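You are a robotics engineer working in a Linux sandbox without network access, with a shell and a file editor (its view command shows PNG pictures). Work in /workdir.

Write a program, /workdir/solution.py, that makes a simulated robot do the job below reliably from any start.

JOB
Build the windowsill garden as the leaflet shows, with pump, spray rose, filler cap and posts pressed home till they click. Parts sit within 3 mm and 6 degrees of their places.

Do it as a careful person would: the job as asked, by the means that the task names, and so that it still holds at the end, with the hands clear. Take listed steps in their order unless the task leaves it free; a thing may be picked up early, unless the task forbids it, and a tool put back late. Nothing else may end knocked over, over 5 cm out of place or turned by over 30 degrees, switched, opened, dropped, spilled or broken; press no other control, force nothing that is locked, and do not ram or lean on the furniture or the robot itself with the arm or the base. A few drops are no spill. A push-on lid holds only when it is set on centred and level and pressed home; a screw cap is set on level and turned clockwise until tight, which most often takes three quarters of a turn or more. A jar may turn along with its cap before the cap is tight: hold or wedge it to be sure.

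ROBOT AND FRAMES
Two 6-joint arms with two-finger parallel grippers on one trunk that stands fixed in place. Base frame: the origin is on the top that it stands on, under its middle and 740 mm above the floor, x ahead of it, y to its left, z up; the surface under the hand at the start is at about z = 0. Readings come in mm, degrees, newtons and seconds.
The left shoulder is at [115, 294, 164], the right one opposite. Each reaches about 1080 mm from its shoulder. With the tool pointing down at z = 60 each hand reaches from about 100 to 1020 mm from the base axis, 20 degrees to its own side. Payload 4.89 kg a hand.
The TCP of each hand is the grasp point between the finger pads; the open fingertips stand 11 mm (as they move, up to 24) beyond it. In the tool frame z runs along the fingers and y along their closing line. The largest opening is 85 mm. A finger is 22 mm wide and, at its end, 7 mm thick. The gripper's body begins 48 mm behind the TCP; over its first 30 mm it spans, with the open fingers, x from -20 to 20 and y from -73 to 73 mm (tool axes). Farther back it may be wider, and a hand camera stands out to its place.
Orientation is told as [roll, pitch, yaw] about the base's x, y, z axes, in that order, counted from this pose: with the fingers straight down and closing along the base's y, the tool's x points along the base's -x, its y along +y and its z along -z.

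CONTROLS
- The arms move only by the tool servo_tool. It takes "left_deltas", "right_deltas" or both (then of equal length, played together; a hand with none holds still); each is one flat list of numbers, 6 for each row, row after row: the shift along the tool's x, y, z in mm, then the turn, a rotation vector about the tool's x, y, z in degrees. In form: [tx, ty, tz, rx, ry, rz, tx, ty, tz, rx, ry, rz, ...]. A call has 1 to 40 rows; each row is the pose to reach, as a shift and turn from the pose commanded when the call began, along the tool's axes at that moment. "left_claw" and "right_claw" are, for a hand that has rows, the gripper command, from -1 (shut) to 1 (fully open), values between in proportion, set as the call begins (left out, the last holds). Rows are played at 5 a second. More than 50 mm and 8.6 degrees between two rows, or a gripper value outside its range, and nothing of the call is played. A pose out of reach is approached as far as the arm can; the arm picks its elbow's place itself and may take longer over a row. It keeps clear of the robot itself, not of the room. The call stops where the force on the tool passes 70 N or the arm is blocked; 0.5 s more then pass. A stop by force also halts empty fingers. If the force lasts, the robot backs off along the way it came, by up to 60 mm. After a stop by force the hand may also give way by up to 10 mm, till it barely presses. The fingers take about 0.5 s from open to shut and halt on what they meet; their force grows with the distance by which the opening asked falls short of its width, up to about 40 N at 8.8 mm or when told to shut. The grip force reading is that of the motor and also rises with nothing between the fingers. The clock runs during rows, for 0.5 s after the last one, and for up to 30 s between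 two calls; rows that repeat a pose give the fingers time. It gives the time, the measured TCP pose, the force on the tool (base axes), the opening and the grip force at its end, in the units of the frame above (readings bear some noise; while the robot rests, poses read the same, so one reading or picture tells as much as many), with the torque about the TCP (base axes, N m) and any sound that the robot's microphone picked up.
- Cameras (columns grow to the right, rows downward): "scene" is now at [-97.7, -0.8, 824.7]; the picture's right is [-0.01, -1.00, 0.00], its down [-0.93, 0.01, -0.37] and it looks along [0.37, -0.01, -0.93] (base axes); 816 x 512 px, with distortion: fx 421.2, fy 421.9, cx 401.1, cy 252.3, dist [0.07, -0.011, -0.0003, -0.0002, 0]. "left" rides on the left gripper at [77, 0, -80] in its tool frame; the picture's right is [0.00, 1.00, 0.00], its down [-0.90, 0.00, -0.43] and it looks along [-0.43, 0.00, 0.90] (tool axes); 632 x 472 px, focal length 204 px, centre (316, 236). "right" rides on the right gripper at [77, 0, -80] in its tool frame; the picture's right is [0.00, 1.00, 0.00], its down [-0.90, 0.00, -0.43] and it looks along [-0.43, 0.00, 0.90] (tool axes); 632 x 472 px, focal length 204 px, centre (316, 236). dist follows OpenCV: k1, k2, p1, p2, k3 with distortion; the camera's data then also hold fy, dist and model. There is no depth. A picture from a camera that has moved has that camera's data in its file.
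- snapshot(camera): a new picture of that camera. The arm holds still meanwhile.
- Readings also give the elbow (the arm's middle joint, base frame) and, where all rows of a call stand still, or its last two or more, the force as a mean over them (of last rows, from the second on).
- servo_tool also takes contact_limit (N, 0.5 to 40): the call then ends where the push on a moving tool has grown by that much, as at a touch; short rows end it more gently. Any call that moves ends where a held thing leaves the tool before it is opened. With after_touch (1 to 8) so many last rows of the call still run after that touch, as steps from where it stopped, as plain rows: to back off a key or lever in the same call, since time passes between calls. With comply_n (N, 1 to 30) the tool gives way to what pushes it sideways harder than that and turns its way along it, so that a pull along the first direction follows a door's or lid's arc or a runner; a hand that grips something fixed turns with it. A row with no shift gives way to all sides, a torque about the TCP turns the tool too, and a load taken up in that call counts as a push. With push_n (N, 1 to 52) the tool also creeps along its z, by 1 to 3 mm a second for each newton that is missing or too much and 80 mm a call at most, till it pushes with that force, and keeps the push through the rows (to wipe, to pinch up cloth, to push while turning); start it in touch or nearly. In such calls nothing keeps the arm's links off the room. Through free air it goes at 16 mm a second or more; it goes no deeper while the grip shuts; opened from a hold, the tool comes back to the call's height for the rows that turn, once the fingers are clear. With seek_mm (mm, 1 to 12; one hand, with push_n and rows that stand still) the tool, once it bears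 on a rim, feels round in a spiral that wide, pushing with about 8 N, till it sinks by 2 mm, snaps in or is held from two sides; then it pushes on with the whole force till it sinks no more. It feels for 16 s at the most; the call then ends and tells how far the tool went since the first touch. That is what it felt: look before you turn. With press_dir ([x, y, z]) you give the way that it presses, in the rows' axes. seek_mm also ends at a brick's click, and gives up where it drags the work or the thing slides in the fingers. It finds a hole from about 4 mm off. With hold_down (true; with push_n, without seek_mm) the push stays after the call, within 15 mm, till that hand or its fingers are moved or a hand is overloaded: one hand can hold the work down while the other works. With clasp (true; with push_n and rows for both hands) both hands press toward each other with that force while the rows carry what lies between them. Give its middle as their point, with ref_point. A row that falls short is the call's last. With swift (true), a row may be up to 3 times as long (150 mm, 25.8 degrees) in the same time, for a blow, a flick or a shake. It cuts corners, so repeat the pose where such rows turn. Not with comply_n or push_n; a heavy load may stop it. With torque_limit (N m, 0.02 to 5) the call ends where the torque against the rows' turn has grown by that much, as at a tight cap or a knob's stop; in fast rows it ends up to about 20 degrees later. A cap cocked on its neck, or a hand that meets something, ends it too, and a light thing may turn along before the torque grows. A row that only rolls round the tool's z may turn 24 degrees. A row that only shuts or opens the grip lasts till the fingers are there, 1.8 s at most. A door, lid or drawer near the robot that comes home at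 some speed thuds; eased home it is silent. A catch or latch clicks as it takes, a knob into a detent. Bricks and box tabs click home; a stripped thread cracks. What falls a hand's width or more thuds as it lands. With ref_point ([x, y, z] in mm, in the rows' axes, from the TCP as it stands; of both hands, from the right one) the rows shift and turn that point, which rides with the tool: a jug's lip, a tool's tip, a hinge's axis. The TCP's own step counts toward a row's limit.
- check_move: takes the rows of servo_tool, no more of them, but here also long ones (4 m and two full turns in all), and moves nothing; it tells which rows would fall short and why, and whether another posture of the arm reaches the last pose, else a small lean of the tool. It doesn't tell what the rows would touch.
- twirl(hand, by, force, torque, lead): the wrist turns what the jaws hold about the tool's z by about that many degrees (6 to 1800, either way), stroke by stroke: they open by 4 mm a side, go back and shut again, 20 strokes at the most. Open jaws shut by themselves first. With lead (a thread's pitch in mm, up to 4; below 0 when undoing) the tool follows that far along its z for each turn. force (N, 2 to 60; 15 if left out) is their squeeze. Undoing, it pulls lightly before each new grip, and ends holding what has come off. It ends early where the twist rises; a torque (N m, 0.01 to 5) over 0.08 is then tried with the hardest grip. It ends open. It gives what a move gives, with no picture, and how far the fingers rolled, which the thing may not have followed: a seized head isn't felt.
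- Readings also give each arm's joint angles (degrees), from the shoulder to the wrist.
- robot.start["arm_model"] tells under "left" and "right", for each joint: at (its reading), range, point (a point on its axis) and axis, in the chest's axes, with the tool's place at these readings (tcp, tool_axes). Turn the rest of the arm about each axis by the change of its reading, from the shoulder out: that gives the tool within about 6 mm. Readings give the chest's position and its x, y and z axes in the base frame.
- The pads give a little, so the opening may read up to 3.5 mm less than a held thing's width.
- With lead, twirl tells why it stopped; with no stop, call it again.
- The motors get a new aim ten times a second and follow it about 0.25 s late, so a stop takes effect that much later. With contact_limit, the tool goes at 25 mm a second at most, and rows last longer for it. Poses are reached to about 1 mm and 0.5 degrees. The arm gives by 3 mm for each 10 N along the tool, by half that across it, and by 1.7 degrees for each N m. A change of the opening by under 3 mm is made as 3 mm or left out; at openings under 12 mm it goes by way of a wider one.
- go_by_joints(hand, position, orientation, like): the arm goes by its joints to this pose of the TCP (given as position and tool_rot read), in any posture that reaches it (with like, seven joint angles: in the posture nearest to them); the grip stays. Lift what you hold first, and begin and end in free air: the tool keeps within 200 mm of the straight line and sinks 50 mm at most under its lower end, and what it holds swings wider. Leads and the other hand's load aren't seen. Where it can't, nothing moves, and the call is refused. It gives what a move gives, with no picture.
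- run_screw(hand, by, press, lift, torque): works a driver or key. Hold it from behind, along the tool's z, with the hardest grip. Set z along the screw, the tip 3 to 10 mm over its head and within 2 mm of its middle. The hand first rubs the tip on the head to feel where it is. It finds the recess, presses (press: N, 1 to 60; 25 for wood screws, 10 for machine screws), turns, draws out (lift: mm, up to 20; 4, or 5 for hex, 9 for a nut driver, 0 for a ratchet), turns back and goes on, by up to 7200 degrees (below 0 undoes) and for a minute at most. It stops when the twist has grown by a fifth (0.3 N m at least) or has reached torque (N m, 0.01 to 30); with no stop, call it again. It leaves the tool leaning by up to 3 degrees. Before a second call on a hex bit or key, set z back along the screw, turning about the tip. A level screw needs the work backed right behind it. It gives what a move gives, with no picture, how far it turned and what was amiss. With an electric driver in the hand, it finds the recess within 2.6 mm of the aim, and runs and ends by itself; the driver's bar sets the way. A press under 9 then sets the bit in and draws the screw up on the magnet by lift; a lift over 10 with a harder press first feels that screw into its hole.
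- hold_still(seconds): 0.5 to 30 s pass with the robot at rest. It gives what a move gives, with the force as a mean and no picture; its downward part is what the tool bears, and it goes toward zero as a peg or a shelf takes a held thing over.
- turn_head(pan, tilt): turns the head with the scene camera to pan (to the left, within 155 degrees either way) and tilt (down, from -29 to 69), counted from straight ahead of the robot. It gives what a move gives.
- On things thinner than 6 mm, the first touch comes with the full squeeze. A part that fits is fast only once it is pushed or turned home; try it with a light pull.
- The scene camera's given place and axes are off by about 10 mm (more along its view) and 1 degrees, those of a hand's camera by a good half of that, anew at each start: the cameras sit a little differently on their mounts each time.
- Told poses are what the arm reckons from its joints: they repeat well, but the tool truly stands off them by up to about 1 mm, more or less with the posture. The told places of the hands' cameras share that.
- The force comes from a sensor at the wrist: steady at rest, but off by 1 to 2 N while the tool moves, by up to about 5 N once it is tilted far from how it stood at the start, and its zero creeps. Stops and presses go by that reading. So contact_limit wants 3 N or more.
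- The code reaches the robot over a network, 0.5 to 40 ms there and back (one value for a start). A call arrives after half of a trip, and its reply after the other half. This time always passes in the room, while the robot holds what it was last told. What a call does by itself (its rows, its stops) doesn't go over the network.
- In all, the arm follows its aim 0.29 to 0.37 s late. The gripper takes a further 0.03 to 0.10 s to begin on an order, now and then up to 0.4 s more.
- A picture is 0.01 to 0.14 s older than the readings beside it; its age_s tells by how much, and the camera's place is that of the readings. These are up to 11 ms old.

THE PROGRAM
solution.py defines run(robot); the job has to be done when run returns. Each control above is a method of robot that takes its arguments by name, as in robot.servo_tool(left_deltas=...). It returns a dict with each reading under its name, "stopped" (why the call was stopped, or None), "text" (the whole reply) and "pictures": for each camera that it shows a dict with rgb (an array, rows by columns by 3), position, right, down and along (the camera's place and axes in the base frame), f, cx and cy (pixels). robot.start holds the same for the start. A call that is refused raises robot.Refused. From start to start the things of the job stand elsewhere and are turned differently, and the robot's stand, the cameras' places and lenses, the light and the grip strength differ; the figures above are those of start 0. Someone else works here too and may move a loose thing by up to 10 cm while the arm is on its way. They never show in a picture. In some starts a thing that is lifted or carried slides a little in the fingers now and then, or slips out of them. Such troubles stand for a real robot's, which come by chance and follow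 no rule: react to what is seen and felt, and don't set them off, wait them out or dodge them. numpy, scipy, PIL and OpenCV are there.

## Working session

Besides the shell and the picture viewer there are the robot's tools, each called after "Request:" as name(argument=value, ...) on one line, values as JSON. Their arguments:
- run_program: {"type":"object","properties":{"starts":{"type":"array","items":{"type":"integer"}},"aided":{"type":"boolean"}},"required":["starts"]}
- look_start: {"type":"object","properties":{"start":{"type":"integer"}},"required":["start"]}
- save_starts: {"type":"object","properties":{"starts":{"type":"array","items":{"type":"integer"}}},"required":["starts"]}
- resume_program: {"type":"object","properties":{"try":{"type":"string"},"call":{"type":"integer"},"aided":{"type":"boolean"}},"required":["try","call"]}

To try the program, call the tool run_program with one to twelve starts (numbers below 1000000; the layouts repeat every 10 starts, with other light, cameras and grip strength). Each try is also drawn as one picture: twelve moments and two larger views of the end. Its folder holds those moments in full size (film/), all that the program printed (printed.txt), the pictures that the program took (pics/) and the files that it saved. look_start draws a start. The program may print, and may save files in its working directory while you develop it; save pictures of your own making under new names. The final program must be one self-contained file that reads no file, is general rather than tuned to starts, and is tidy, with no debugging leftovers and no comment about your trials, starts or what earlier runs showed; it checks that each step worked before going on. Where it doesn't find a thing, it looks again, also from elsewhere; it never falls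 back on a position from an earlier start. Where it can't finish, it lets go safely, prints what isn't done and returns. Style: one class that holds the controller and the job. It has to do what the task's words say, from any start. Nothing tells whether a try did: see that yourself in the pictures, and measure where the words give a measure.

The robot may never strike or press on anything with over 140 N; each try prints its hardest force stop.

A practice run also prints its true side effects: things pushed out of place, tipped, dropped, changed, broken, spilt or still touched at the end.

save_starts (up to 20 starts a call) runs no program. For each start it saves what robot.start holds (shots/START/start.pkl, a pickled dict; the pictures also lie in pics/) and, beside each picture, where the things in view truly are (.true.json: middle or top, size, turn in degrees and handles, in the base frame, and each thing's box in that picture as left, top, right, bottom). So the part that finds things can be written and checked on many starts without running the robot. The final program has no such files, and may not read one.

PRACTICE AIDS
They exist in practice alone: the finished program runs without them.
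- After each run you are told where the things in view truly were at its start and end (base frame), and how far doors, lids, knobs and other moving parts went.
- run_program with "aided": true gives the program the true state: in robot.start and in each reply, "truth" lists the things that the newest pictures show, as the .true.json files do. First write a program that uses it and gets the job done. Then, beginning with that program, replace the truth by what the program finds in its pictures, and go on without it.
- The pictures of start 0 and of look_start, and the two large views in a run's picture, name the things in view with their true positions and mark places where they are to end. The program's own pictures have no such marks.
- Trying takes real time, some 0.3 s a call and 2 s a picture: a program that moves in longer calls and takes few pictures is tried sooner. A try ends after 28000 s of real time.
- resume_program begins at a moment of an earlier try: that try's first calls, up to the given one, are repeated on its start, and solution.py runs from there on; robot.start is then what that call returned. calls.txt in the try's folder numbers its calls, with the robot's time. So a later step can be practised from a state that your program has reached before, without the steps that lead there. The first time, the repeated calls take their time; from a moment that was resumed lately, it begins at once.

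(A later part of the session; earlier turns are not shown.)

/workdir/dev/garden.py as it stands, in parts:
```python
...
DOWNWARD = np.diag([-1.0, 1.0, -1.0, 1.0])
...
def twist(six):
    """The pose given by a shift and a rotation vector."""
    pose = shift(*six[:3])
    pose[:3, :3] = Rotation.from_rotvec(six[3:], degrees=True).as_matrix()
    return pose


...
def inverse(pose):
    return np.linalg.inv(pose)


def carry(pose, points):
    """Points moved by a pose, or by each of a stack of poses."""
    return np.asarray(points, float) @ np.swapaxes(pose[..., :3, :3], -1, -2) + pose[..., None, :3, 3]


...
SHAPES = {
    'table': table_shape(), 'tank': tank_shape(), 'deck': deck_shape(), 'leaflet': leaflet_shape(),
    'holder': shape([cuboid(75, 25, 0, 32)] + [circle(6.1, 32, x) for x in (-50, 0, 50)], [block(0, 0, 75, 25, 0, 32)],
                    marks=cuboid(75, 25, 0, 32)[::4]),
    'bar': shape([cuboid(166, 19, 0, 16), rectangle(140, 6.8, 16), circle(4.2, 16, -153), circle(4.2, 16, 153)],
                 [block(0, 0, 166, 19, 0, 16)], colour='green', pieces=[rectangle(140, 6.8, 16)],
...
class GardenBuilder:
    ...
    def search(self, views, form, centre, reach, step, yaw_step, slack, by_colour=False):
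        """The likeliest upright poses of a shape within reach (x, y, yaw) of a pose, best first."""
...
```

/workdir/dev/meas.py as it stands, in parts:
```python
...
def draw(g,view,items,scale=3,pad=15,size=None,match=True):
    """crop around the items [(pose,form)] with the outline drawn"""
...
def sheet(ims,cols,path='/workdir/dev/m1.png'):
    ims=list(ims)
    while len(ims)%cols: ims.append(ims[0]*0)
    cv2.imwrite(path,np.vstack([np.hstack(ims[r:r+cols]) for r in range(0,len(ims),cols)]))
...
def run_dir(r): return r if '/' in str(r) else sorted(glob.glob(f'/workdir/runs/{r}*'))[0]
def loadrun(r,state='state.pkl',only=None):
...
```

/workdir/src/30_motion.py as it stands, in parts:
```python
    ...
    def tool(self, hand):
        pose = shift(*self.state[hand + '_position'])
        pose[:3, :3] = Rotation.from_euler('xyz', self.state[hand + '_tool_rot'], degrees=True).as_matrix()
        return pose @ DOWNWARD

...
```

Request:
run_program(starts=[0,13,5], aided=true)

```text
start 0: the program ran to its end; ended at 1196 s after 772 calls; force stops 0; side effects: none; picture: runs/013_start0/film.png
truly, at the start (base frame, mm): planting deck middle [363.0, -183.0, 16.0], turned -127.0 degrees; slotted basket middle [300.0, 443.0, 23.0], turned -37.0 degrees; cress pod middle [511.0, 323.0, 32.0], turned 44.0 degrees; growing dome middle [233.0, 376.0, 22.0], turned 19.0 degrees; slotted basket middle [568.0, 579.0, 23.0], turned 11.0 degrees; cress pod middle [404.0, 333.0, 32.0], turned -10.0 degrees; growing dome middle [79.0, 174.0, 22.0], turned 120.0 degrees; slotted basket middle [589.0, 418.0, 23.0], turned 68.0 degrees; cress pod middle [178.0, 261.0, 32.0], turned 117.0 degrees; growing dome middle [72.0, 59.0, 22.0], turned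 -138.0 degrees; slotted basket middle [619.0, 327.0, 23.0], turned -3.0 degrees; cress pod middle [508.0, 205.0, 32.0], turned -52.0 degrees; growing dome middle [183.0, -126.0, 22.0], turned 21.0 degrees; dipstick middle [300.0, 268.0, 35.0], turned 13.0 degrees; lamp bar middle [-76.0, -142.0, 8.0], turned -48.0 degrees; small pump middle [484.0, 41.0, 16.0], turned -137.0 degrees
truly, at the end (base frame, mm): planting deck middle [323.0, 92.0, 77.0], turned -139.0 degrees; slotted basket middle [270.0, 3.0, 62.0], turned -105.0 degrees; cress pod middle [377.0, 181.0, 74.0], turned 24.0 degrees; growing dome middle [271.0, 4.0, 95.0], turned 75.0 degrees; slotted basket middle [376.0, 181.0, 62.0], turned -39.0 degrees; cress pod middle [227.0, 54.0, 74.0], turned -79.0 degrees; growing dome middle [226.0, 53.0, 95.0], turned 131.0 degrees; slotted basket middle [226.0, 53.0, 62.0], turned 7.0 degrees; cress pod middle [270.0, 4.0, 74.0], turned 48.0 degrees; growing dome middle [420.0, 130.0, 95.0], turned -52.0 degrees; slotted basket middle [419.0, 130.0, 62.0], turned 23.0 degrees; cress pod middle [418.0, 131.0, 74.0], turned -88.0 degrees; growing dome middle [376.0, 181.0, 95.0], turned 78.0 degrees; dipstick middle [294.0, 125.0, 53.0], turned 27.0 degrees; lamp bar middle [323.0, 92.0, 180.0], turned 41.0 degrees; filler cap middle [351.0, 58.0, 83.0], turned 78.0 degrees
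survey True sim 191s real 276s cpu 81s mem 434MB calls 73 pics 22 []
sim 1196s real 1737s cpu 109s mem 434MB calls 772 pics 167

start 13: the program ran to its end; ended at 487 s after 213 calls; force stops 0; side effects: sill pump is still touched; picture: runs/013_start13/film.png
truly, at the start (base frame, mm): planting deck middle [540.0, -395.0, 16.0], turned 87.0 degrees; slotted basket middle [774.0, 102.0, 23.0], turned 49.0 degrees; cress pod middle [842.0, -139.0, 32.0], turned -28.0 degrees; growing dome middle [341.0, 90.0, 22.0], turned -111.0 degrees; slotted basket middle [1011.0, -18.0, 23.0], turned 178.0 degrees; cress pod middle [911.0, -131.0, 32.0], turned 60.0 degrees; growing dome middle [416.0, 6.0, 22.0], turned -100.0 degrees; slotted basket middle [756.0, -182.0, 23.0], turned -164.0 degrees; cress pod middle [1002.0, -132.0, 32.0], turned 124.0 degrees; growing dome middle [348.0, -333.0, 22.0], turned -149.0 degrees; slotted basket middle [903.0, 162.0, 23.0], turned 108.0 degrees; cress pod middle [760.0, -28.0, 32.0], turned -153.0 degrees; growing dome middle [7.0, -117.0, 22.0], turned 18.0 degrees; dipstick middle [403.0, -254.0, 35.0], turned 91.0 degrees; lamp bar middle [119.0, -171.0, 8.0], turned -96.0 degrees; small pump middle [524.0, 79.0, 16.0], turned 45.0 degrees
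truly, at the end (base frame, mm): planting deck middle [540.0, -395.0, 16.0], turned 87.0 degrees; cress pod middle [842.0, -139.0, 32.0], turned -28.0 degrees; growing dome middle [341.0, 90.0, 22.0], turned -111.0 degrees; slotted basket middle [1011.0, -18.0, 23.0], turned 178.0 degrees; cress pod middle [911.0, -131.0, 32.0], turned 60.0 degrees; growing dome middle [416.0, 6.0, 22.0], turned -100.0 degrees; slotted basket middle [756.0, -182.0, 23.0], turned -164.0 degrees; cress pod middle [1002.0, -132.0, 32.0], turned 124.0 degrees; growing dome middle [348.0, -333.0, 22.0], turned -149.0 degrees; slotted basket middle [903.0, 162.0, 23.0], turned 108.0 degrees; growing dome middle [7.0, -117.0, 22.0], turned 18.0 degrees; dipstick middle [403.0, -254.0, 35.0], turned 91.0 degrees; lamp bar middle [119.0, -171.0, 8.0], turned -96.0 degrees; small pump middle [537.0, -145.0, 33.0], turned -1.0 degrees; lamp post middle [257.0, -130.0, 88.0], turned 180.0 degrees; lamp post middle [207.0, -130.0, 88.0], turned 180.0 degrees
survey True sim 348s real 456s cpu 141s mem 542MB calls 117 pics 35 ['dome']
FAILED step 0 ('pump', 'tank', (0, 0, 6))
sim 487s real 616s cpu 143s mem 542MB calls 213 pics 46

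start 5: the program ran to its end; ended at 2715 s after 1183 calls; force stops 0; side effects: none; picture: runs/013_start5/film.png
truly, at the start (base frame, mm): planting deck middle [487.0, -120.0, 16.0], turned -145.0 degrees; slotted basket middle [656.0, 327.0, 23.0], turned -109.0 degrees; cress pod middle [517.0, 240.0, 32.0], turned -3.0 degrees; slotted basket middle [499.0, 430.0, 23.0], turned -98.0 degrees; cress pod middle [749.0, 537.0, 32.0], turned 64.0 degrees; cress pod middle [399.0, 520.0, 32.0], turned 144.0 degrees; slotted basket middle [450.0, 274.0, 23.0], turned 32.0 degrees; cress pod middle [631.0, 165.0, 32.0], turned 0.0 degrees; growing dome middle [328.0, -239.0, 22.0], turned -70.0 degrees; small pump middle [786.0, 340.0, 16.0], turned 71.0 degrees; spray rose middle [750.0, 399.0, 13.0], turned 144.0 degrees; filler cap middle [568.0, 197.0, 9.0], turned -66.0 degrees; basil punnet middle [874.0, 627.0, 203.0], turned 125.0 degrees; garden tank middle [386.0, 61.0, 34.0], turned -141.0 degrees; mustard punnet middle [959.0, 522.0, 209.0], turned 128.0 degrees; leaflet middle [821.0, 128.0, 133.0], turned -139.0 degrees
truly, at the end (base frame, mm): planting deck middle [387.0, 62.0, 77.0], turned -141.0 degrees; slotted basket middle [290.0, 26.0, 62.0], turned -146.0 degrees; cress pod middle [482.0, 98.0, 74.0], turned -24.0 degrees; growing dome middle [99.0, 121.0, 22.0], turned -7.0 degrees; slotted basket middle [332.0, -26.0, 62.0], turned -164.0 degrees; cress pod middle [332.0, -27.0, 74.0], turned 13.0 degrees; growing dome middle [443.0, 150.0, 95.0], turned -13.0 degrees; slotted basket middle [443.0, 150.0, 62.0], turned 31.0 degrees; cress pod middle [289.0, 26.0, 74.0], turned 65.0 degrees; growing dome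 middle [484.0, 98.0, 95.0], turned -63.0 degrees; slotted basket middle [483.0, 98.0, 62.0], turned -20.0 degrees; cress pod middle [443.0, 148.0, 74.0], turned -6.0 degrees; growing dome middle [575.0, 368.0, 22.0], turned 109.0 degrees; dipstick middle [359.0, 96.0, 53.0], turned 132.0 degrees; lamp bar middle [-55.0, -133.0, 8.0], turned -59.0 degrees; filler cap middle [414.0, 27.0, 83.0], turned -84.0 degrees
survey True sim 534s real 640s cpu 168s mem 633MB calls 155 pics 43 ['bar', 'dome']
FAILED step 15 ('dome', 'basket', (98, -33, 73.0))
sim 2715s real 2931s cpu 517s mem 633MB calls 1183 pics 289
```

View /workdir/runs/013_start0/film.png

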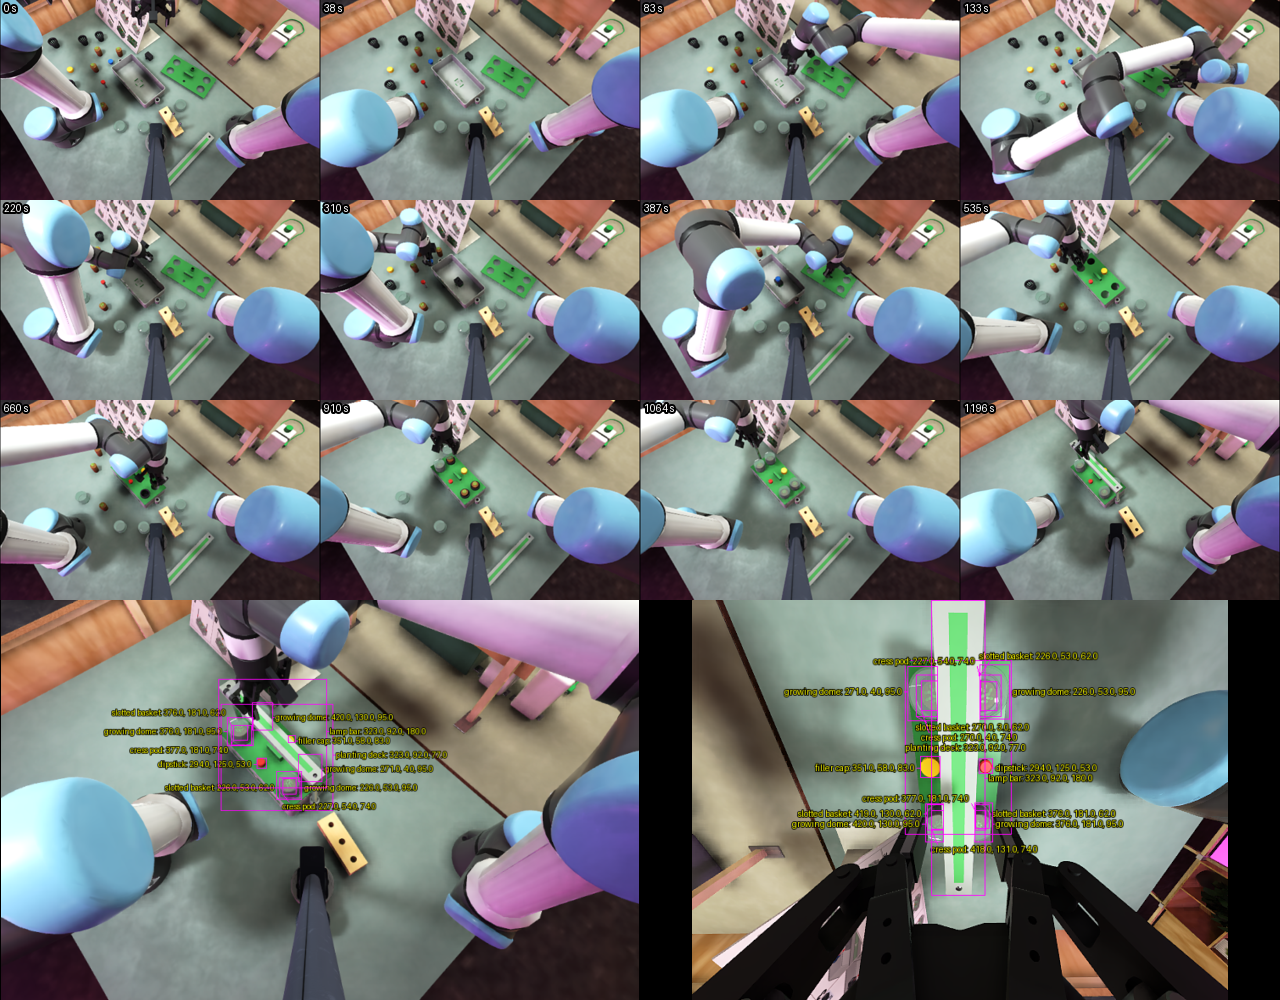

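```bash
cd /workdir; cat > dev/brief.py <<'E'
import re,sys,glob
for r in sys.argv[1:]:
    p=r if '/' in r else sorted(glob.glob(f'/workdir/runs/{r}*'))[0]; out=[]; print('==',p.split('/')[-1])
    cur='survey'
    for l in open(p+'/log.txt'):
        m=re.match(r'\[(\d+) t(\d+)\] +(\S+) ?(.*)',l)
        if not m: continue
        n,t,w,rest=m.groups(); res=rest.split('-> ')[-1].strip()
        if w=='STEP': print(cur); cur=f'[{n} t{t}] '+' '.join(rest.split()[:2])+':'
        elif w=='take': cur+=' take'+re.search(r'\[(left|right) c([\d.]+) (\w)',rest).expand(r'(\1 \2\3)').replace('left','L').replace('right','R')+('' if res=='True' else '='+res)
        elif w=='lower': cur+=' '+res[:4]
        elif w=='press': cur+=' press'+rest.split()[1]+'='+res[0]
        elif w=='play' and 'snap' in rest: cur+=' SNAP'
        elif w=='play' and re.search('thud|crack|reach|blocked|left the|force on the tool passed',rest): cur+=' !'+re.search('thud|crack|reach|blocked|left the|passed',rest).group()
        elif w in('lose','recover','hunt','relocate','verify','find_large','find_workplace','mend','slide'): cur+=f' {w}'+(re.search(r'\w+',rest).group().join('()') if w in('lose','hunt','find_large') else '')+('' if res=='None' else '='+res[:1])
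        elif w=='look_at': cur+='.' if res!='None' else '?'
        elif w in('insert','carry_to','feel_in') and res!='True': cur+=f' {w}={res}'
        elif w=='TRUTH': cur+=' | '+re.sub(r'\s+',' ',rest.split('[',1)[1].strip())
        elif w=='NOTE': cur+=' <'+rest.strip()+'>'
    print(cur)
E
python3 dev/brief.py 013_start0 013_start13 013_start5
```

```text
== 013_start0
survey find_workplace=T find_large(holder)=<.......... find_large(bar)=<.... hunt(rose)=T
[73 t191] 0 pump: take(L 17.4r) -3.0 take(L 2.4s) 2.08 press28=F | 0.04 0.21 27.25] [7.0, 47.0] tilt 0 yaw 0.37
[130 t298] 1 rose: take(L 2.9s) 16.6 17.2 15.9 17.3 17.0 16.3 16.0 17.2 17.2 15.3 6.65 SNAP press28=T | -0.41 0.21 47.24] [34.0, 59.0] tilt 0 yaw -43.58
[191 t375] 2 deck: take(L 2.5s) 0.25 | 0.15 0.61 76.98] [61.0, 93.0] tilt 0 yaw 0.26
[221 t415] 3 cap: take(L 3.9s) 1.54 SNAP press28=T
[252 t459] 4 dipstick: take(R 5.5s) 49.5 | -1. -43.9 52.92] [18.0, 87.0] tilt 0 yaw 166.39
[283 t502] 5 basket: take(L 4.6s) -0.5 | -97.72 -33.02 61.7 ] [39.0, 85.0] tilt 0 yaw 100.39
[314 t549] 6 basket: take(L 4.1s) 1.71 | -98.62 33.16 61.65] [39.0, 85.0] tilt 0 yaw 162.46
[344 t589] 7 basket: take(L 4.0s) -0.8 | 97.85 -32.81 61.85] [39.0, 85.0] tilt 0 yaw 145.06
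[374 t632] 8 basket: take(L 5.8s) 1.71 | 98.07 33.21 62.11] [39.0, 85.0] tilt 0 yaw 37.3
[404 t674] 9 pod: take(L 3.7s) 4.76 | -99.04 -31.83 73.81] [42.0, 106.0] tilt 0 yaw 163.5
[434 t714] 10 pod: take(L 3.8s) 18.5 | -97.01 31.68 73.62] [42.0, 106.0] tilt 0 yaw 52.38
[464 t752] 11 pod: take(L 4.3s) 4.76 | 97.79 -32.61 74.48] [42.0, 106.0] tilt 0 yaw 60.32
[494 t793] 12 pod: take(R 7.4s) 21.4 | 99.2 32.71 74.76] [42.0, 106.0] tilt 0 yaw -172.71
[525 t839] 13 dome: take(L 2.5s) -0.1 | -98.53 -32.53 94.68] [73.0, 116.0] tilt 0 yaw -142.57
[556 t885] 14 dome: take(L 2.9s) 12.8 2.29 | -98.53 34.32 94.74] [73.0, 116.0] tilt 0 yaw 87.41
[589 t930] 15 dome: take(L 4.2s) -0.0 | 98.61 -33.5 95.29] [73.0, 116.0] tilt 0 yaw -89.78
[619 t968] 16 dome: take(R 5.6s) 2.48 | 96.56 32.61 95.24] [73.0, 116.0] tilt 0 yaw -145.76
[650 t1014] 17 post: take(L 2.2s) 26.8 26.9 26.6 26.6 0.19 SNAP press28=T
[694 t1081] 18 post: take(L 1.8s) 27.3 27.5 27.0 27.0 27.1 0.59 SNAP press28=T
[740 t1142] 19 bar: take(R 2.9s) -0.0 | -0.7 0.04 180.51] [172.0, 188.0] tilt 0 yaw -179.65
== 013_start13
survey find_workplace=T find_large(holder)=<.......... find_large(bar)=<............... !reach.. hunt(rose)=F
[117 t348] 0 pump: take(L 16.1r) 0.12 take(L 2.2s) 17.3 17.5 17.4 17.2 16.4 16.6 17.0 16.2 16.8 16.3 16.2 16.0 16.2 16.1 16.0 15.8 feel_in=False insert=False
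== 013_start5
survey find_workplace=T find_large(holder)=<............ !reach.. !reach.... find_large(bar)............... !reach.. hunt(rose)=F
[155 t534] 0 pump: take(L 20.4r) -1.2 take(L 16.7r) 0.51 take(L 2.5s) 1.99 SNAP press28=T | -0.26 -0.52 26.24] [6.0, 46.0] tilt 0 yaw 0.29
[236 t671] 1 rose: take(L 2.0s) 17.4 17.6 15.5 16.2 17.3 15.9 15.6 16.7 17.0 SNAP 6.18 | -0.1 -0.2 47.35] [34.0, 59.0] tilt 0 yaw -126.75
[293 t744] 2 deck: take(L 2.3s) 0.25 | 0.23 0.28 77.48] [61.0, 93.0] tilt 0 yaw 0.36
[323 t783] 3 cap: take(L 3.5s) 2.30 SNAP press28=T | -0.12 44.1 83.12] [74.0, 92.0] tilt 0 yaw 57.2
[354 t827] 4 dipstick: take(R 7.4s) -0.4 | -0.11 -43.53 52.96] [18.0, 87.0] tilt 0 yaw -86.86
[385 t875] 5 basket: take(R 4.1s) 1.28 | -98.58 -32.18 61.96] [39.0, 85.0] tilt 0 yaw 169.13
[415 t915] 6 basket: take(R 4.2s) 1.56 | -98.91 32.94 61.86] [39.0, 85.0] tilt 0 yaw 121.96
[445 t958] 7 basket: take(L 4.4s) -0.4 | 98.11 -32.63 62.58] [39.0, 85.0] tilt 0 yaw -4.15
[476 t1006] 8 basket: take(L 4.0s) 1.70 | 98.45 34.32 61.78] [39.0, 85.0] tilt 0 yaw -23.0
[506 t1049] 9 pod: take(L 3.8s) 19.4 | -96.96 -32.59 74.46] [42.0, 106.0] tilt 0 yaw 133.39
[536 t1088] 10 pod: take(L 4.4s) 20.5 | -97.07 31.3 74.15] [42.0, 106.0] tilt 0 yaw 117.22
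[566 t1126] 11 pod: take(L 3.8s) 12.9 | 98.31 -33.33 74.46] [42.0, 106.0] tilt 0 yaw -153.8
[596 t1168] 12 pod: take(L 11.5r) 7.00 take(L 3.2s) 2.54 | 98.34 34.74 74.16] [42.0, 106.0] tilt 0 yaw 154.2
[651 t1248] 13 dome:............. hunt(dome)=F !reach lose(dome) take(L 1.8s)=False......... !reach. !reach... hunt(dome)=F lose(dome) take(L 2.2s)=False.............. hunt(dome)=F take(L 2.3s) 10.7 2.48 | -99.03 -33.54 95.3 ] [73.0, 116.0] tilt 0 yaw 128.36
[830 t1792] 14 dome:?..... hunt(dome)=T lose(dome) take(L 2.2s)=False. !reach.. hunt(dome)=T lose(dome) take(L 2.1s)=False............ hunt(dome)=F lose(dome) take(L 17.6r)=False... hunt(dome)=T lose(dome) take(L 2.1s) 2.08 | -98.46 32.59 95.1 ] [73.0, 116.0] tilt 0 yaw 78.27
[947 t2097] 15 dome:............ hunt(dome)=F lose(dome) take(R 21.0r)=False.....? hunt(dome)=T lose(dome) take(L 2.5s)=False. hunt(dome)=T lose(dome) take(L 16.5r)=False... hunt(dome)=T take(R 29.3r) 1.07 take(R 22.6r) 0.33 take(R 23.1r) 0.03 lose(dome) take(R 23.1r)=False hunt(dome)=T take(L 16.8r) 1.01 lose(dome) take(L 1.8s)=False............ hunt(dome)=F
```

```bash
cd /workdir/runs; f(){ awk -v a=$2 -v b=$3 '{n=substr($1,2)+0} n>=a&&n<=b' $1/log.txt | sed -E 's/\[(left|right) c[0-9.]+ (seat|relay) w[0-9.]+ (held[^]]*\]) end[^]]*\]\]/\3/; s/ +/ /g; s/-?0\. /0 /g' | cut -c1-${4:-190}; }; declare -f f > ../dev/f.sh; f 013_start0 114 160; echo; f 013_start13 165 186
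```

```text
[114 t278] play l 31 None {} err [-0.28 -1.52 -0.81] F [ 0.3 0.1 -0.8] gap 44.0 35.5 
[114 t278] carry_to <pump [-368. 120 92.1]> held[ 1.5 0.2 -34.5 -0.4 0.4 -90 ] -> True
[116 t279] fit pump (v30) moved [0.12 0.11 0 ] [0 0 -0.03] sup 0.68
[116 t279] fit pump (v30) moved [ 0.83 0.01 -0.52] [0 -4.46 0.06] sup 0.7
[116 t279] check_grip <pump [321.4 89.9 85.4]> held[ 1.4 0.3 -34.5 -0.4 0.4 -89.9] v30 -> None
[116 t279] fit tank (v30) moved [ 0.39 -0.18 -0.11] [ 0 0 -0.] sup 0.83
[116 t279] register v30 -> True
[116 t279] fit (v30) moved [0 0 0.] [ 0 0 -0.] sup 0.0
[116 t279] sight_seat v30 <tank [322. 91.1 -0.1]> [0 0 6. 0 0 0.] -> [ 321.98 91.11 5.89 0 0 -139.45]
[119 t282] fit pump (v31) moved [-0.03 -0.04 0 ] [0 0 -0.1] sup 0.56
[119 t282] fit pump (v31) moved [ 1.26 -0.36 -1.34] [0 -4.61 -0.08] sup 0.68
[119 t282] check_grip <pump [321.6 91.4 38.7]> held[ 1.2 0 -33.2 3.2 -3.2 -89.8] v31 -> None
[119 t282] fit tank (v31) moved [-0.25 -0.18 0.09] [0 0 0.02] sup 0.82
[119 t282] register v31 -> True
[119 t282] fit (v31) moved [0 0 0.] [ 0 0 -0.] sup 0.0
[119 t282] sight_seat v31 <tank [321.7 90.9 0 ]> [0 0 6. 0 0 0.] -> [ 321.74 90.95 5.98 0 0 -139.43]
[122 t284] fit pump (v32) moved [-0.52 0.62 0 ] [ 0 0 0.17] sup 0.63
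[122 t284] fit pump (v32) moved [-0.53 0.6 0.03] [ 0 -0.07 0.2 ] sup 0.63
[122 t284] check_grip <pump [322.6 90.6 17.3]> held[ 1.7 0.6 -33.2 3.2 -3.2 -90 ] v32 -> None
[122 t284] fit tank (v32) moved [ 0.37 0.21 -0.05] [0 0 0.04] sup 0.84
[122 t284] register v32 -> True
[122 t284] fit (v32) moved [0 0 0.] [ 0 0 -0.] sup 0.0
[122 t284] sight_seat v32 <tank [322.2 91.2 -0.1]> [0 0 6. 0 0 0.] -> [ 322.15 91.19 5.93 0 0 -139.39]
[124 t288] play l 17 None {'contact_limit': 4} err [-0.42 0.37 9.08] F [ 0 -0.7 0.5] gap 44.0 34.9 : the force on the tool changed by as much as 
[124 t288] lower left [ 322.12 90.33 39.12 -73.62 -160.15 -2.65] 6 4 -> 2.08
[124 t288] feel_in left [ 322.12 90.33 39.12 -73.62 -160.15 -2.65] pump -> True
[125 t291] play l 26 None {'contact_limit': 28} err [ 0.9 -0.7 19. ] F [-1.1 0.8 6. ] gap 44.0 35.8 : the force on the tool changed by as much as 
[125 t291] press left 28 -> False
[126 t294] play l 3 52.0 {} err [0 0 0.2] F [ 0.26 -0.44 0.03] gap 52.1 0.0 
[127 t295] play l 4 None {} err [-0.9 0.5 -1.2] F [ 0.1 -0.5 -0.4] gap 52.1 0.0 
[128 t296] play l 4 None {} err [-1.2 0.7 -1.1] F [ 0.3 -0.8 -0.4] gap 52.1 0.0 
[130 t298] fit tank (v33) moved [-1.28 0.98 -0.18] [0 0 0.02] sup 0.84
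[130 t298] register v33 -> True
[130 t298] fit pump (v33) moved [ 0.71 -0.91 -0.79] [-0.5 0.99 0.02] sup 0.8
[130 t298] insert <pump [321.4 91.2 5. ]> held[ 1.7 0.6 -33.2 3.2 -3.2 -90 ] <tank [320.9 92.2 -0.3]> -> True
[130 t298] install pump tank (0 0 6) -> True
[130 t298] TRUTH small pump [ 0.04 0.21 27.25] [7.0, 47.0] tilt 0 yaw 0.37
[130 t298] STEP 1 rose pump (0, 0, 34)
[132 t302] play l 3 42.0 {} err [ 0.66 -0.34 0.03] F [ 0.12 -0.11 -0.54] gap 42.0 0.1 
[134 t303] fit pod (v34) moved [ 0.46 -0.48 0 ] [0 0 0.] sup 0.83
[134 t303] confirm <pod [404.5 332.5 0 ]> (v34) -> True
[134 t303] fit pod (v34) moved [-0.64 -0.36 0 ] [0 0 0.] sup 0.81
[134 t303] confirm <pod [510.7 323. 0 ]> (v34) -> True
[134 t303] fit rose (v34) moved [0 -1.02 0 ] [0 0 0.] sup 0.79
[134 t303] confirm <rose [452.7 253. 0 ]> (v34) -> True
[136 t309] play l 19 None {'contact_limit': 4} err [-0.43 -0.32 0.73] F [ 0.3 -1. 0.2] gap 42.0 0.0 
[138 t310] fit rose (v34 v35) moved [-0.05 -0.07 0 ] [0 0 0.] sup 0.81
[138 t310] confirm <rose [452.7 253. 0 ]> (v34 v35) -> True
[140 t312] play l 3 18 {} err [-0.28 -0.15 -0.37] F [ 0.13 -0.21 0.7 ] gap 27.7 31.9 
[144 t317] fit rose (v36) moved [-0.2 0.02 0 ] [0 0 0.] sup 0.64
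[144 t317] fit rose (v36) moved [ 2.75 -0.15 -2.44] [0 -7.7 -0.02] sup 0.6
[144 t317] check_grip <rose [453. 252.5 94.9]> held[ 0.2 0 -34.4 0 0 0 ] v36 -> None
[144 t317] take <rose [453. 252.5 94.9]> held[ 0.2 0 -34.4 0 0 0 ] -> True
[145 t320] carry_to <rose [453. 252.5 94.9]> held[ 0.2 0 -34.4 0 0 0 ] -> True
[147 t321] fit rose (v37) moved [-0.18 -0.14 0 ] [0 0 0.] sup 0.67
[147 t321] fit rose (v37) moved [ 2.02 -0.22 -3.08] [ 0 0.98 0 ] sup 0.74
[147 t321] check_grip <rose [318.4 93.4 86.2]> held[ -2.1 -0.2 -31.3 0 1. 0 ] v37 -> None
[147 t321] fit tank (v37) moved [ 0.09 -0.06 0.23] [ 0 0 -0.03] sup 0.82
[147 t321] register v37 -> True
[147 t321] fit (v37) moved [0.02 0.11 0 ] [ 0 0 0.] sup 0.78
[147 t321] sight_seat v37 <pump [321.4 91.1 5.2]> [ 0 0 34. 0 0 105.] -> [321.93 91.42 33.18 -0.78 0.81 -34.39]
[150 t324] fit rose (v38) moved [0.41 0.2 0 ] [0 0 -0.] sup 0.79
[150 t324] fit rose (v38) moved [0.41 0.17 0.05] [0 0.23 0 ] sup 0.79
[150 t324] check_grip <rose [321.8 91.9 70.5]> held[ -2.5 0 -31.3 0 1. 0 ] v38 -> None
[150 t324] fit tank (v38) moved [-0.09 0.23 -0.1 ] [0 0 0.05] sup 0.81
[150 t324] register v38 -> True
[150 t324] fit (v38) moved [-0.02 -0.11 0 ] [0 0 -0.] sup 0.77
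[150 t324] sight_seat v38 <pump [321.4 91.3 5.1]> [ 0 0 34. 0 0 105.] -> [321.84 91.48 33.09 -0.78 0.81 -34.34]
[153 t326] fit rose (v39) moved [-0.27 0.12 0 ] [0 0 -0.] sup 0.81
[153 t326] fit rose (v39) moved [-0.22 0.12 -0.07] [0 0.15 0 ] sup 0.81
[153 t326] check_grip <rose [322.1 91.7 51.1]> held[ -2.2 0.1 -31.3 0 1. 0 ] v39 -> None
[153 t326] fit tank (v39) moved [ 0.1 -0.32 -0.14] [0 0 0.01] sup 0.8
[153 t326] register v39 -> True
[153 t326] fit (v39) moved [ 0.38 -0.03 0 ] [ 0 0 -0.] sup 0.78
[153 t326] sight_seat v39 <pump [321.5 91. 5. ]> [ 0 0 34. 0 0 105.] -> [322.35 91.24 32.95 -0.78 0.81 -34.33]
[154 t327] play l 2 None {} err [-0.31 0.74 1.55] F [ 0 -0.2 2.9] gap 27.7 32.0 
[155 t328] play l 19 None {'contact_limit': 4} err [-0.31 0.54 23.65] F [0.1 0.1 0.8] gap 27.7 32.5 the force on the tool changed by as much as w 
[155 t328] lower left [324.21 90.46 64.25 53.08 171.85 -1.65] 12 4 -> 16.65
[157 t330] play l 2 None {} err [-0.22 -0.24 2.15] F [-1.6 2.3 8.3] gap 27.7 32.1 
[158 t332] play l 19 None {'contact_limit': 4} err [-0.22 -0.04 24.25] F [ 0.9 -0.1 0.6] gap 27.7 32.2 the force on the tool changed by as much as w 
[158 t332] lower left [325.12 89.84 64.25 53.08 171.85 -1.65] 12 4 -> 17.25

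[165 t423] fit pump (v45) moved [-0.07 0 0 ] [ 0 0 -0.11] sup 0.42
[165 t423] fit pump (v45) moved [ 0.74 -0.09 -0.93] [ 0 1.24 -0.12] sup 0.44
[165 t423] check_grip <pump [ 540.3 -139.8 23.8]> held[ -6.1 -0.2 -22.8 -1.9 -1.9 90.1] v45 -> None
[165 t423] fit tank (v45) moved [ 0.33 -0.28 -0.21] [ 0 0 -0.01] sup 0.66
[165 t423] register v45 -> True
[165 t423] fit (v45) moved [0 0 0.] [ 0 0 -0.] sup 0.0
[165 t423] sight_seat v45 <tank [ 539.7 -139.5 -0.1]> [ 0 0 6. 0 0 180.] -> [ 539.68 -139.49 5.92 0 0 -1.1 ]
[166 t424] play l 3 None {} err [0.55 0.01 8.39] F [-5.1 5.3 28.4] gap 44.0 36.7 
[167 t425] play l 17 None {'contact_limit': 4} err [ 0.45 0.11 24.39] F [-1.2 0.4 0.8] gap 44.0 37.3 the force on the tool changed by as much as w 
[167 t425] lower left [ 539.75 -146.51 28.41 -127.38 -124.77 -2.65] 6 4 -> 17.39
[169 t428] play l 4 None {} err [0.57 0.21 8.49] F [-1.3 4.2 15.4] gap 44.0 36.8 
[170 t429] play l 17 None {'contact_limit': 4} err [ 0.47 0.11 24.59] F [-0.4 0.5 0.2] gap 44.0 36.7 the force on the tool changed by as much as w 
[170 t429] lower left [ 539.73 -147.61 28.41 -127.38 -124.77 -2.65] 6 4 -> 17.59
[172 t432] play l 4 None {} err [-0.37 -2.09 8.39] F [-2.7 0.7 14.7] gap 44.0 37.1 
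[173 t433] play l 17 None {'contact_limit': 4} err [-0.27 -1.99 24.49] F [-0.9 -0.3 0.6] gap 44.0 36.5 the force on the tool changed by as much as w 
[173 t433] lower left [ 539.77 -145.41 28.41 -127.38 -124.77 -2.65] 6 4 -> 17.49
[175 t435] play l 4 None {} err [0.56 0.64 8.29] F [-2.1 4.3 16.1] gap 44.0 37.1 
[176 t437] play l 17 None {'contact_limit': 4} err [ 0.36 0.54 24.29] F [-1.3 0.7 1.2] gap 44.0 36.7 the force on the tool changed by as much as w 
[176 t437] lower left [ 538.84 -147.04 28.41 -127.38 -124.77 -2.65] 6 4 -> 17.29
[178 t439] play l 4 None {} err [-0.94 -0.32 9.79] F [-5.8 3.9 20.6] gap 44.0 37.1 
[179 t441] play l 17 None {'contact_limit': 4} err [-0.04 -0.42 23.49] F [-0.9 0.3 0.3] gap 44.0 36.3 the force on the tool changed by as much as w 
[179 t441] lower left [ 540.64 -147.08 28.41 -127.38 -124.77 -2.65] 6 4 -> 16.49
[181 t443] play l 4 None {} err [ 0.54 -0.96 7.79] F [-0.8 -0.5 14. ] gap 44.0 36.4 
[182 t445] play l 17 None {'contact_limit': 4} err [ 0.44 0.14 23.69] F [-1.3 -0.5 1. ] gap 44.0 36.8 the force on the tool changed by as much as w 
[182 t445] lower left [ 538.86 -145.94 28.41 -127.38 -124.77 -2.65] 6 4 -> 16.69
[184 t447] play l 4 None {} err [-1.06 -0.62 9.39] F [-5.3 0.8 19. ] gap 44.0 37.2 
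[185 t449] play l 17 None {'contact_limit': 4} err [-1.26 0.68 24.09] F [-0.2 0 -1.1] gap 44.0 36.7 the force on the tool changed by as much as w 
[185 t449] lower left [ 540.66 -145.98 28.41 -127.38 -124.77 -2.65] 6 4 -> 17.09
```

```bash
cd /workdir/dev; cat > t14.py <<'E'
from meas import *
import re
def inhand(run):
    """first in-hand view of each take: (kind, view index, nominal held)"""
    out=[]; L=open(run_dir(run)+'/log.txt').read().split('\n')
    for i,l in enumerate(L):
        if re.match(r'\[\d+ t\d+\] +take ',l) and l.endswith('True'):
            m=re.search(r'check_grip <(\w+) .*held\[([^]]*)\].* v(\d+)',L[i-1]); held=DOWNWARD@twist(np.array(m.group(2).split(),float))
            out.append((m.group(1),int(m.group(3)),held))
    return out
if __name__=='__main__':
  ims=[]
  for run in sys.argv[1:]:
    g,V=loadrun(run); seen={}
    for kind,i,held in inhand(run):
        if kind in('deck','bar') or seen.get(kind,0)>=(2 if kind=='pump' else 1): continue
        seen[kind]=seen.get(kind,0)+1
        v=V[i]; ims.append(draw(g,v,[(v.tool@held,SHAPES[kind])],size=(280,280),pad=8))
  sheet(ims,5)
E
python3 t14.py 013_start0 013_start5 013_start13
```

```text
(no output)
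```

View /workdir/dev/m1.png

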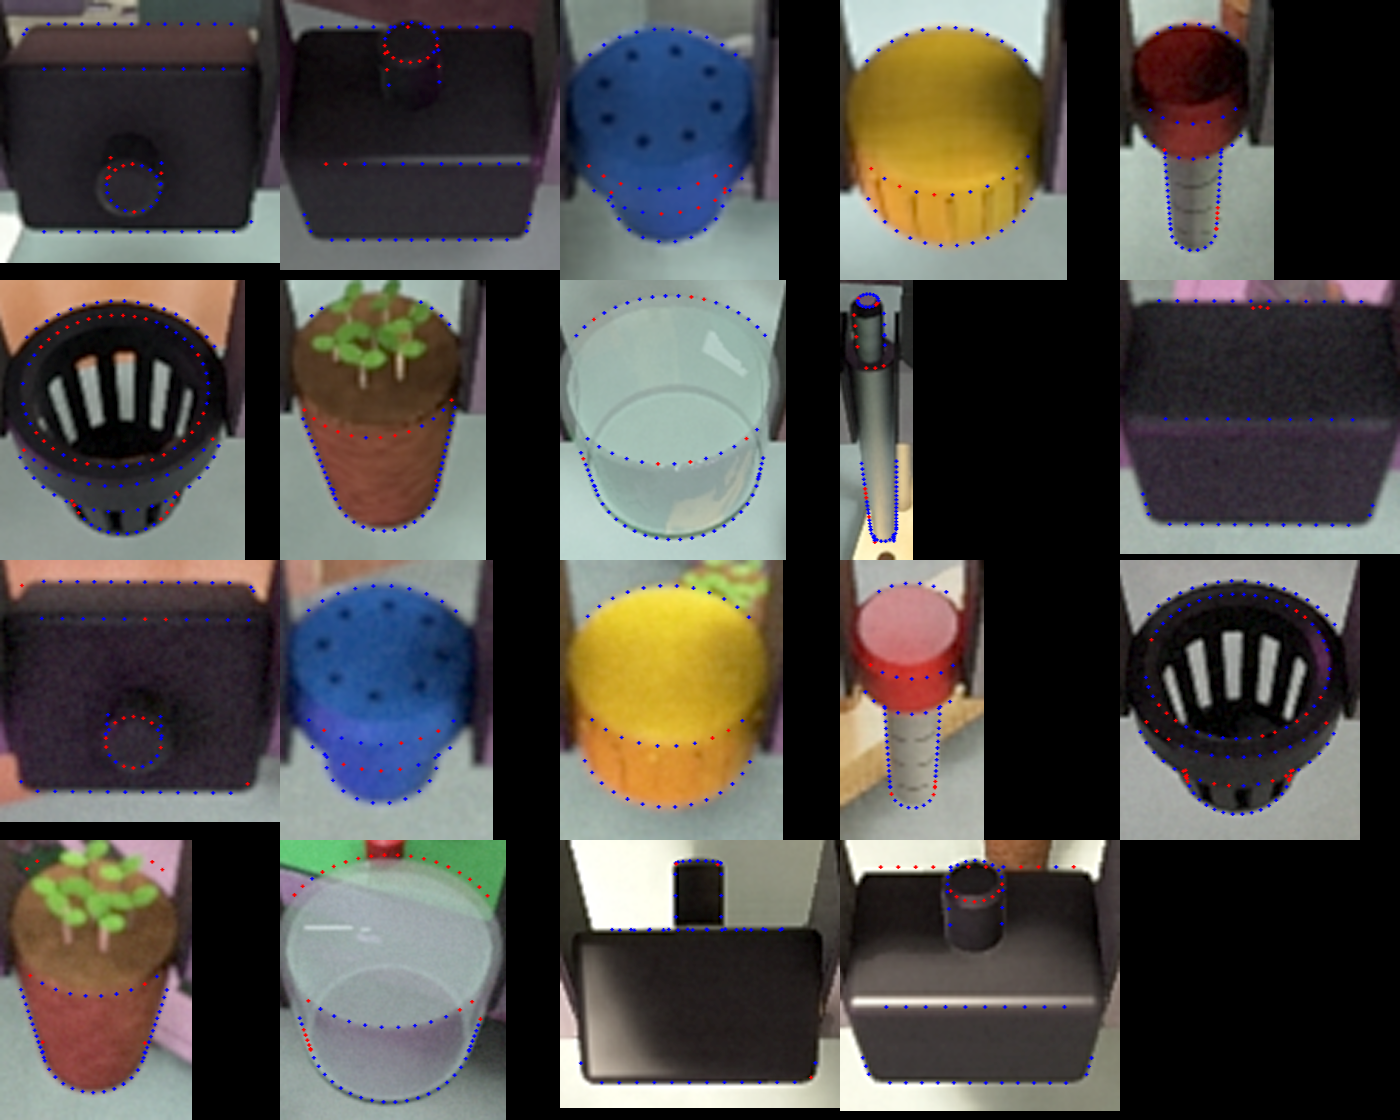

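```bash
cd /workdir/runs; . ../dev/f.sh; f 013_start13 150 163 150 | grep -v -e register -e 'fit tank' -e sight_seat -e 'fit (v'; cd ../dev; cat > t15.py <<'E'
from meas import *
g,V=loadrun('013_start13'); ims=[]
held=DOWNWARD@twist(np.array([0,0,-34.5,0,0,90.]))
for i in range(41,46):
    v=V[i]; t=[t for t in v.truth if 'pump' in t['name']]
    if t: print(i,carry(inverse(v.tool),[t[0]['centre']]).round(1),t[0]['tilt'])
    ims.append(draw(g,v,[(v.tool@held,SHAPES['pump'])],size=(300,300),pad=25))
sheet(ims,5)
E
python3 t15.py
```

```text
[150 t405] fit pump (v40 v41) moved [ 0.37 -0.25 0 ] [ 0 0 -0.23] sup 0.77
[150 t405] confirm <pump [641.3 58.3 0 ]> (v40 v41) -> True
[152 t408] play l 3 34 {} err [ 0.48 0.2 -0.08] F [-0.78 0.13 0.27] gap 44.0 37.0 
[156 t413] fit pump (v42) moved [ 0.16 -0.1 0 ] [0 0 0.03] sup 0.69
[156 t413] fit pump (v42) moved [-0.6 0.07 1.57] [ 0 1.64 -0.18] sup 0.8
[156 t413] check_grip <pump [641.6 58.6 94.5]> held[ -0.2 -0.1 -32.1 0 0 90 ] v42 -> None
[156 t413] take <pump [641.6 58.6 94.5]> held[ -0.2 -0.1 -32.1 0 0 90 ] -> True
[157 t416] carry_to <pump [641.6 58.6 94.5]> held[ -0.2 -0.1 -32.1 0 0 90 ] -> True
[159 t417] fit pump (v43) moved [ 1.7 -0.05 0 ] [0 0 0.02] sup 0.45
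[159 t417] fit pump (v43) moved [ 6.77 -0.15 -9.3 ] [ 0 -2.39 0.04] sup 0.57
[159 t417] check_grip <pump [ 539.6 -134.5 95.4]> held[ -6.3 -0.3 -22.8 -1.9 -1.9 89.9] v43 -> None
[162 t420] fit pump (v44) moved [-0.19 0.04 0 ] [ 0 0 -0.05] sup 0.36
[162 t420] fit pump (v44) moved [-3.31 0.02 5.1 ] [0 8.18 0.09] sup 0.4
[162 t420] check_grip <pump [ 539.7 -138.7 37.1]> held[ -6.1 -0.2 -22.8 -1.9 -1.9 90 ] v44 -> None
[163 t422] play l 3 None {} err [ 0.76 -0.2 5.58] F [ 0.7 0.9 10.3] gap 44.0 36.9 
41 [[-0.4 -0.3 12.9]] 0
42 [[ 0.8 -0.  11.6]] 0
43 [[ 0.9  0.1 16.2]] 1
44 [[ 1.1  0.2 16.7]] 1
45 [[ 1.1 -0.4 16.4]] 1
```

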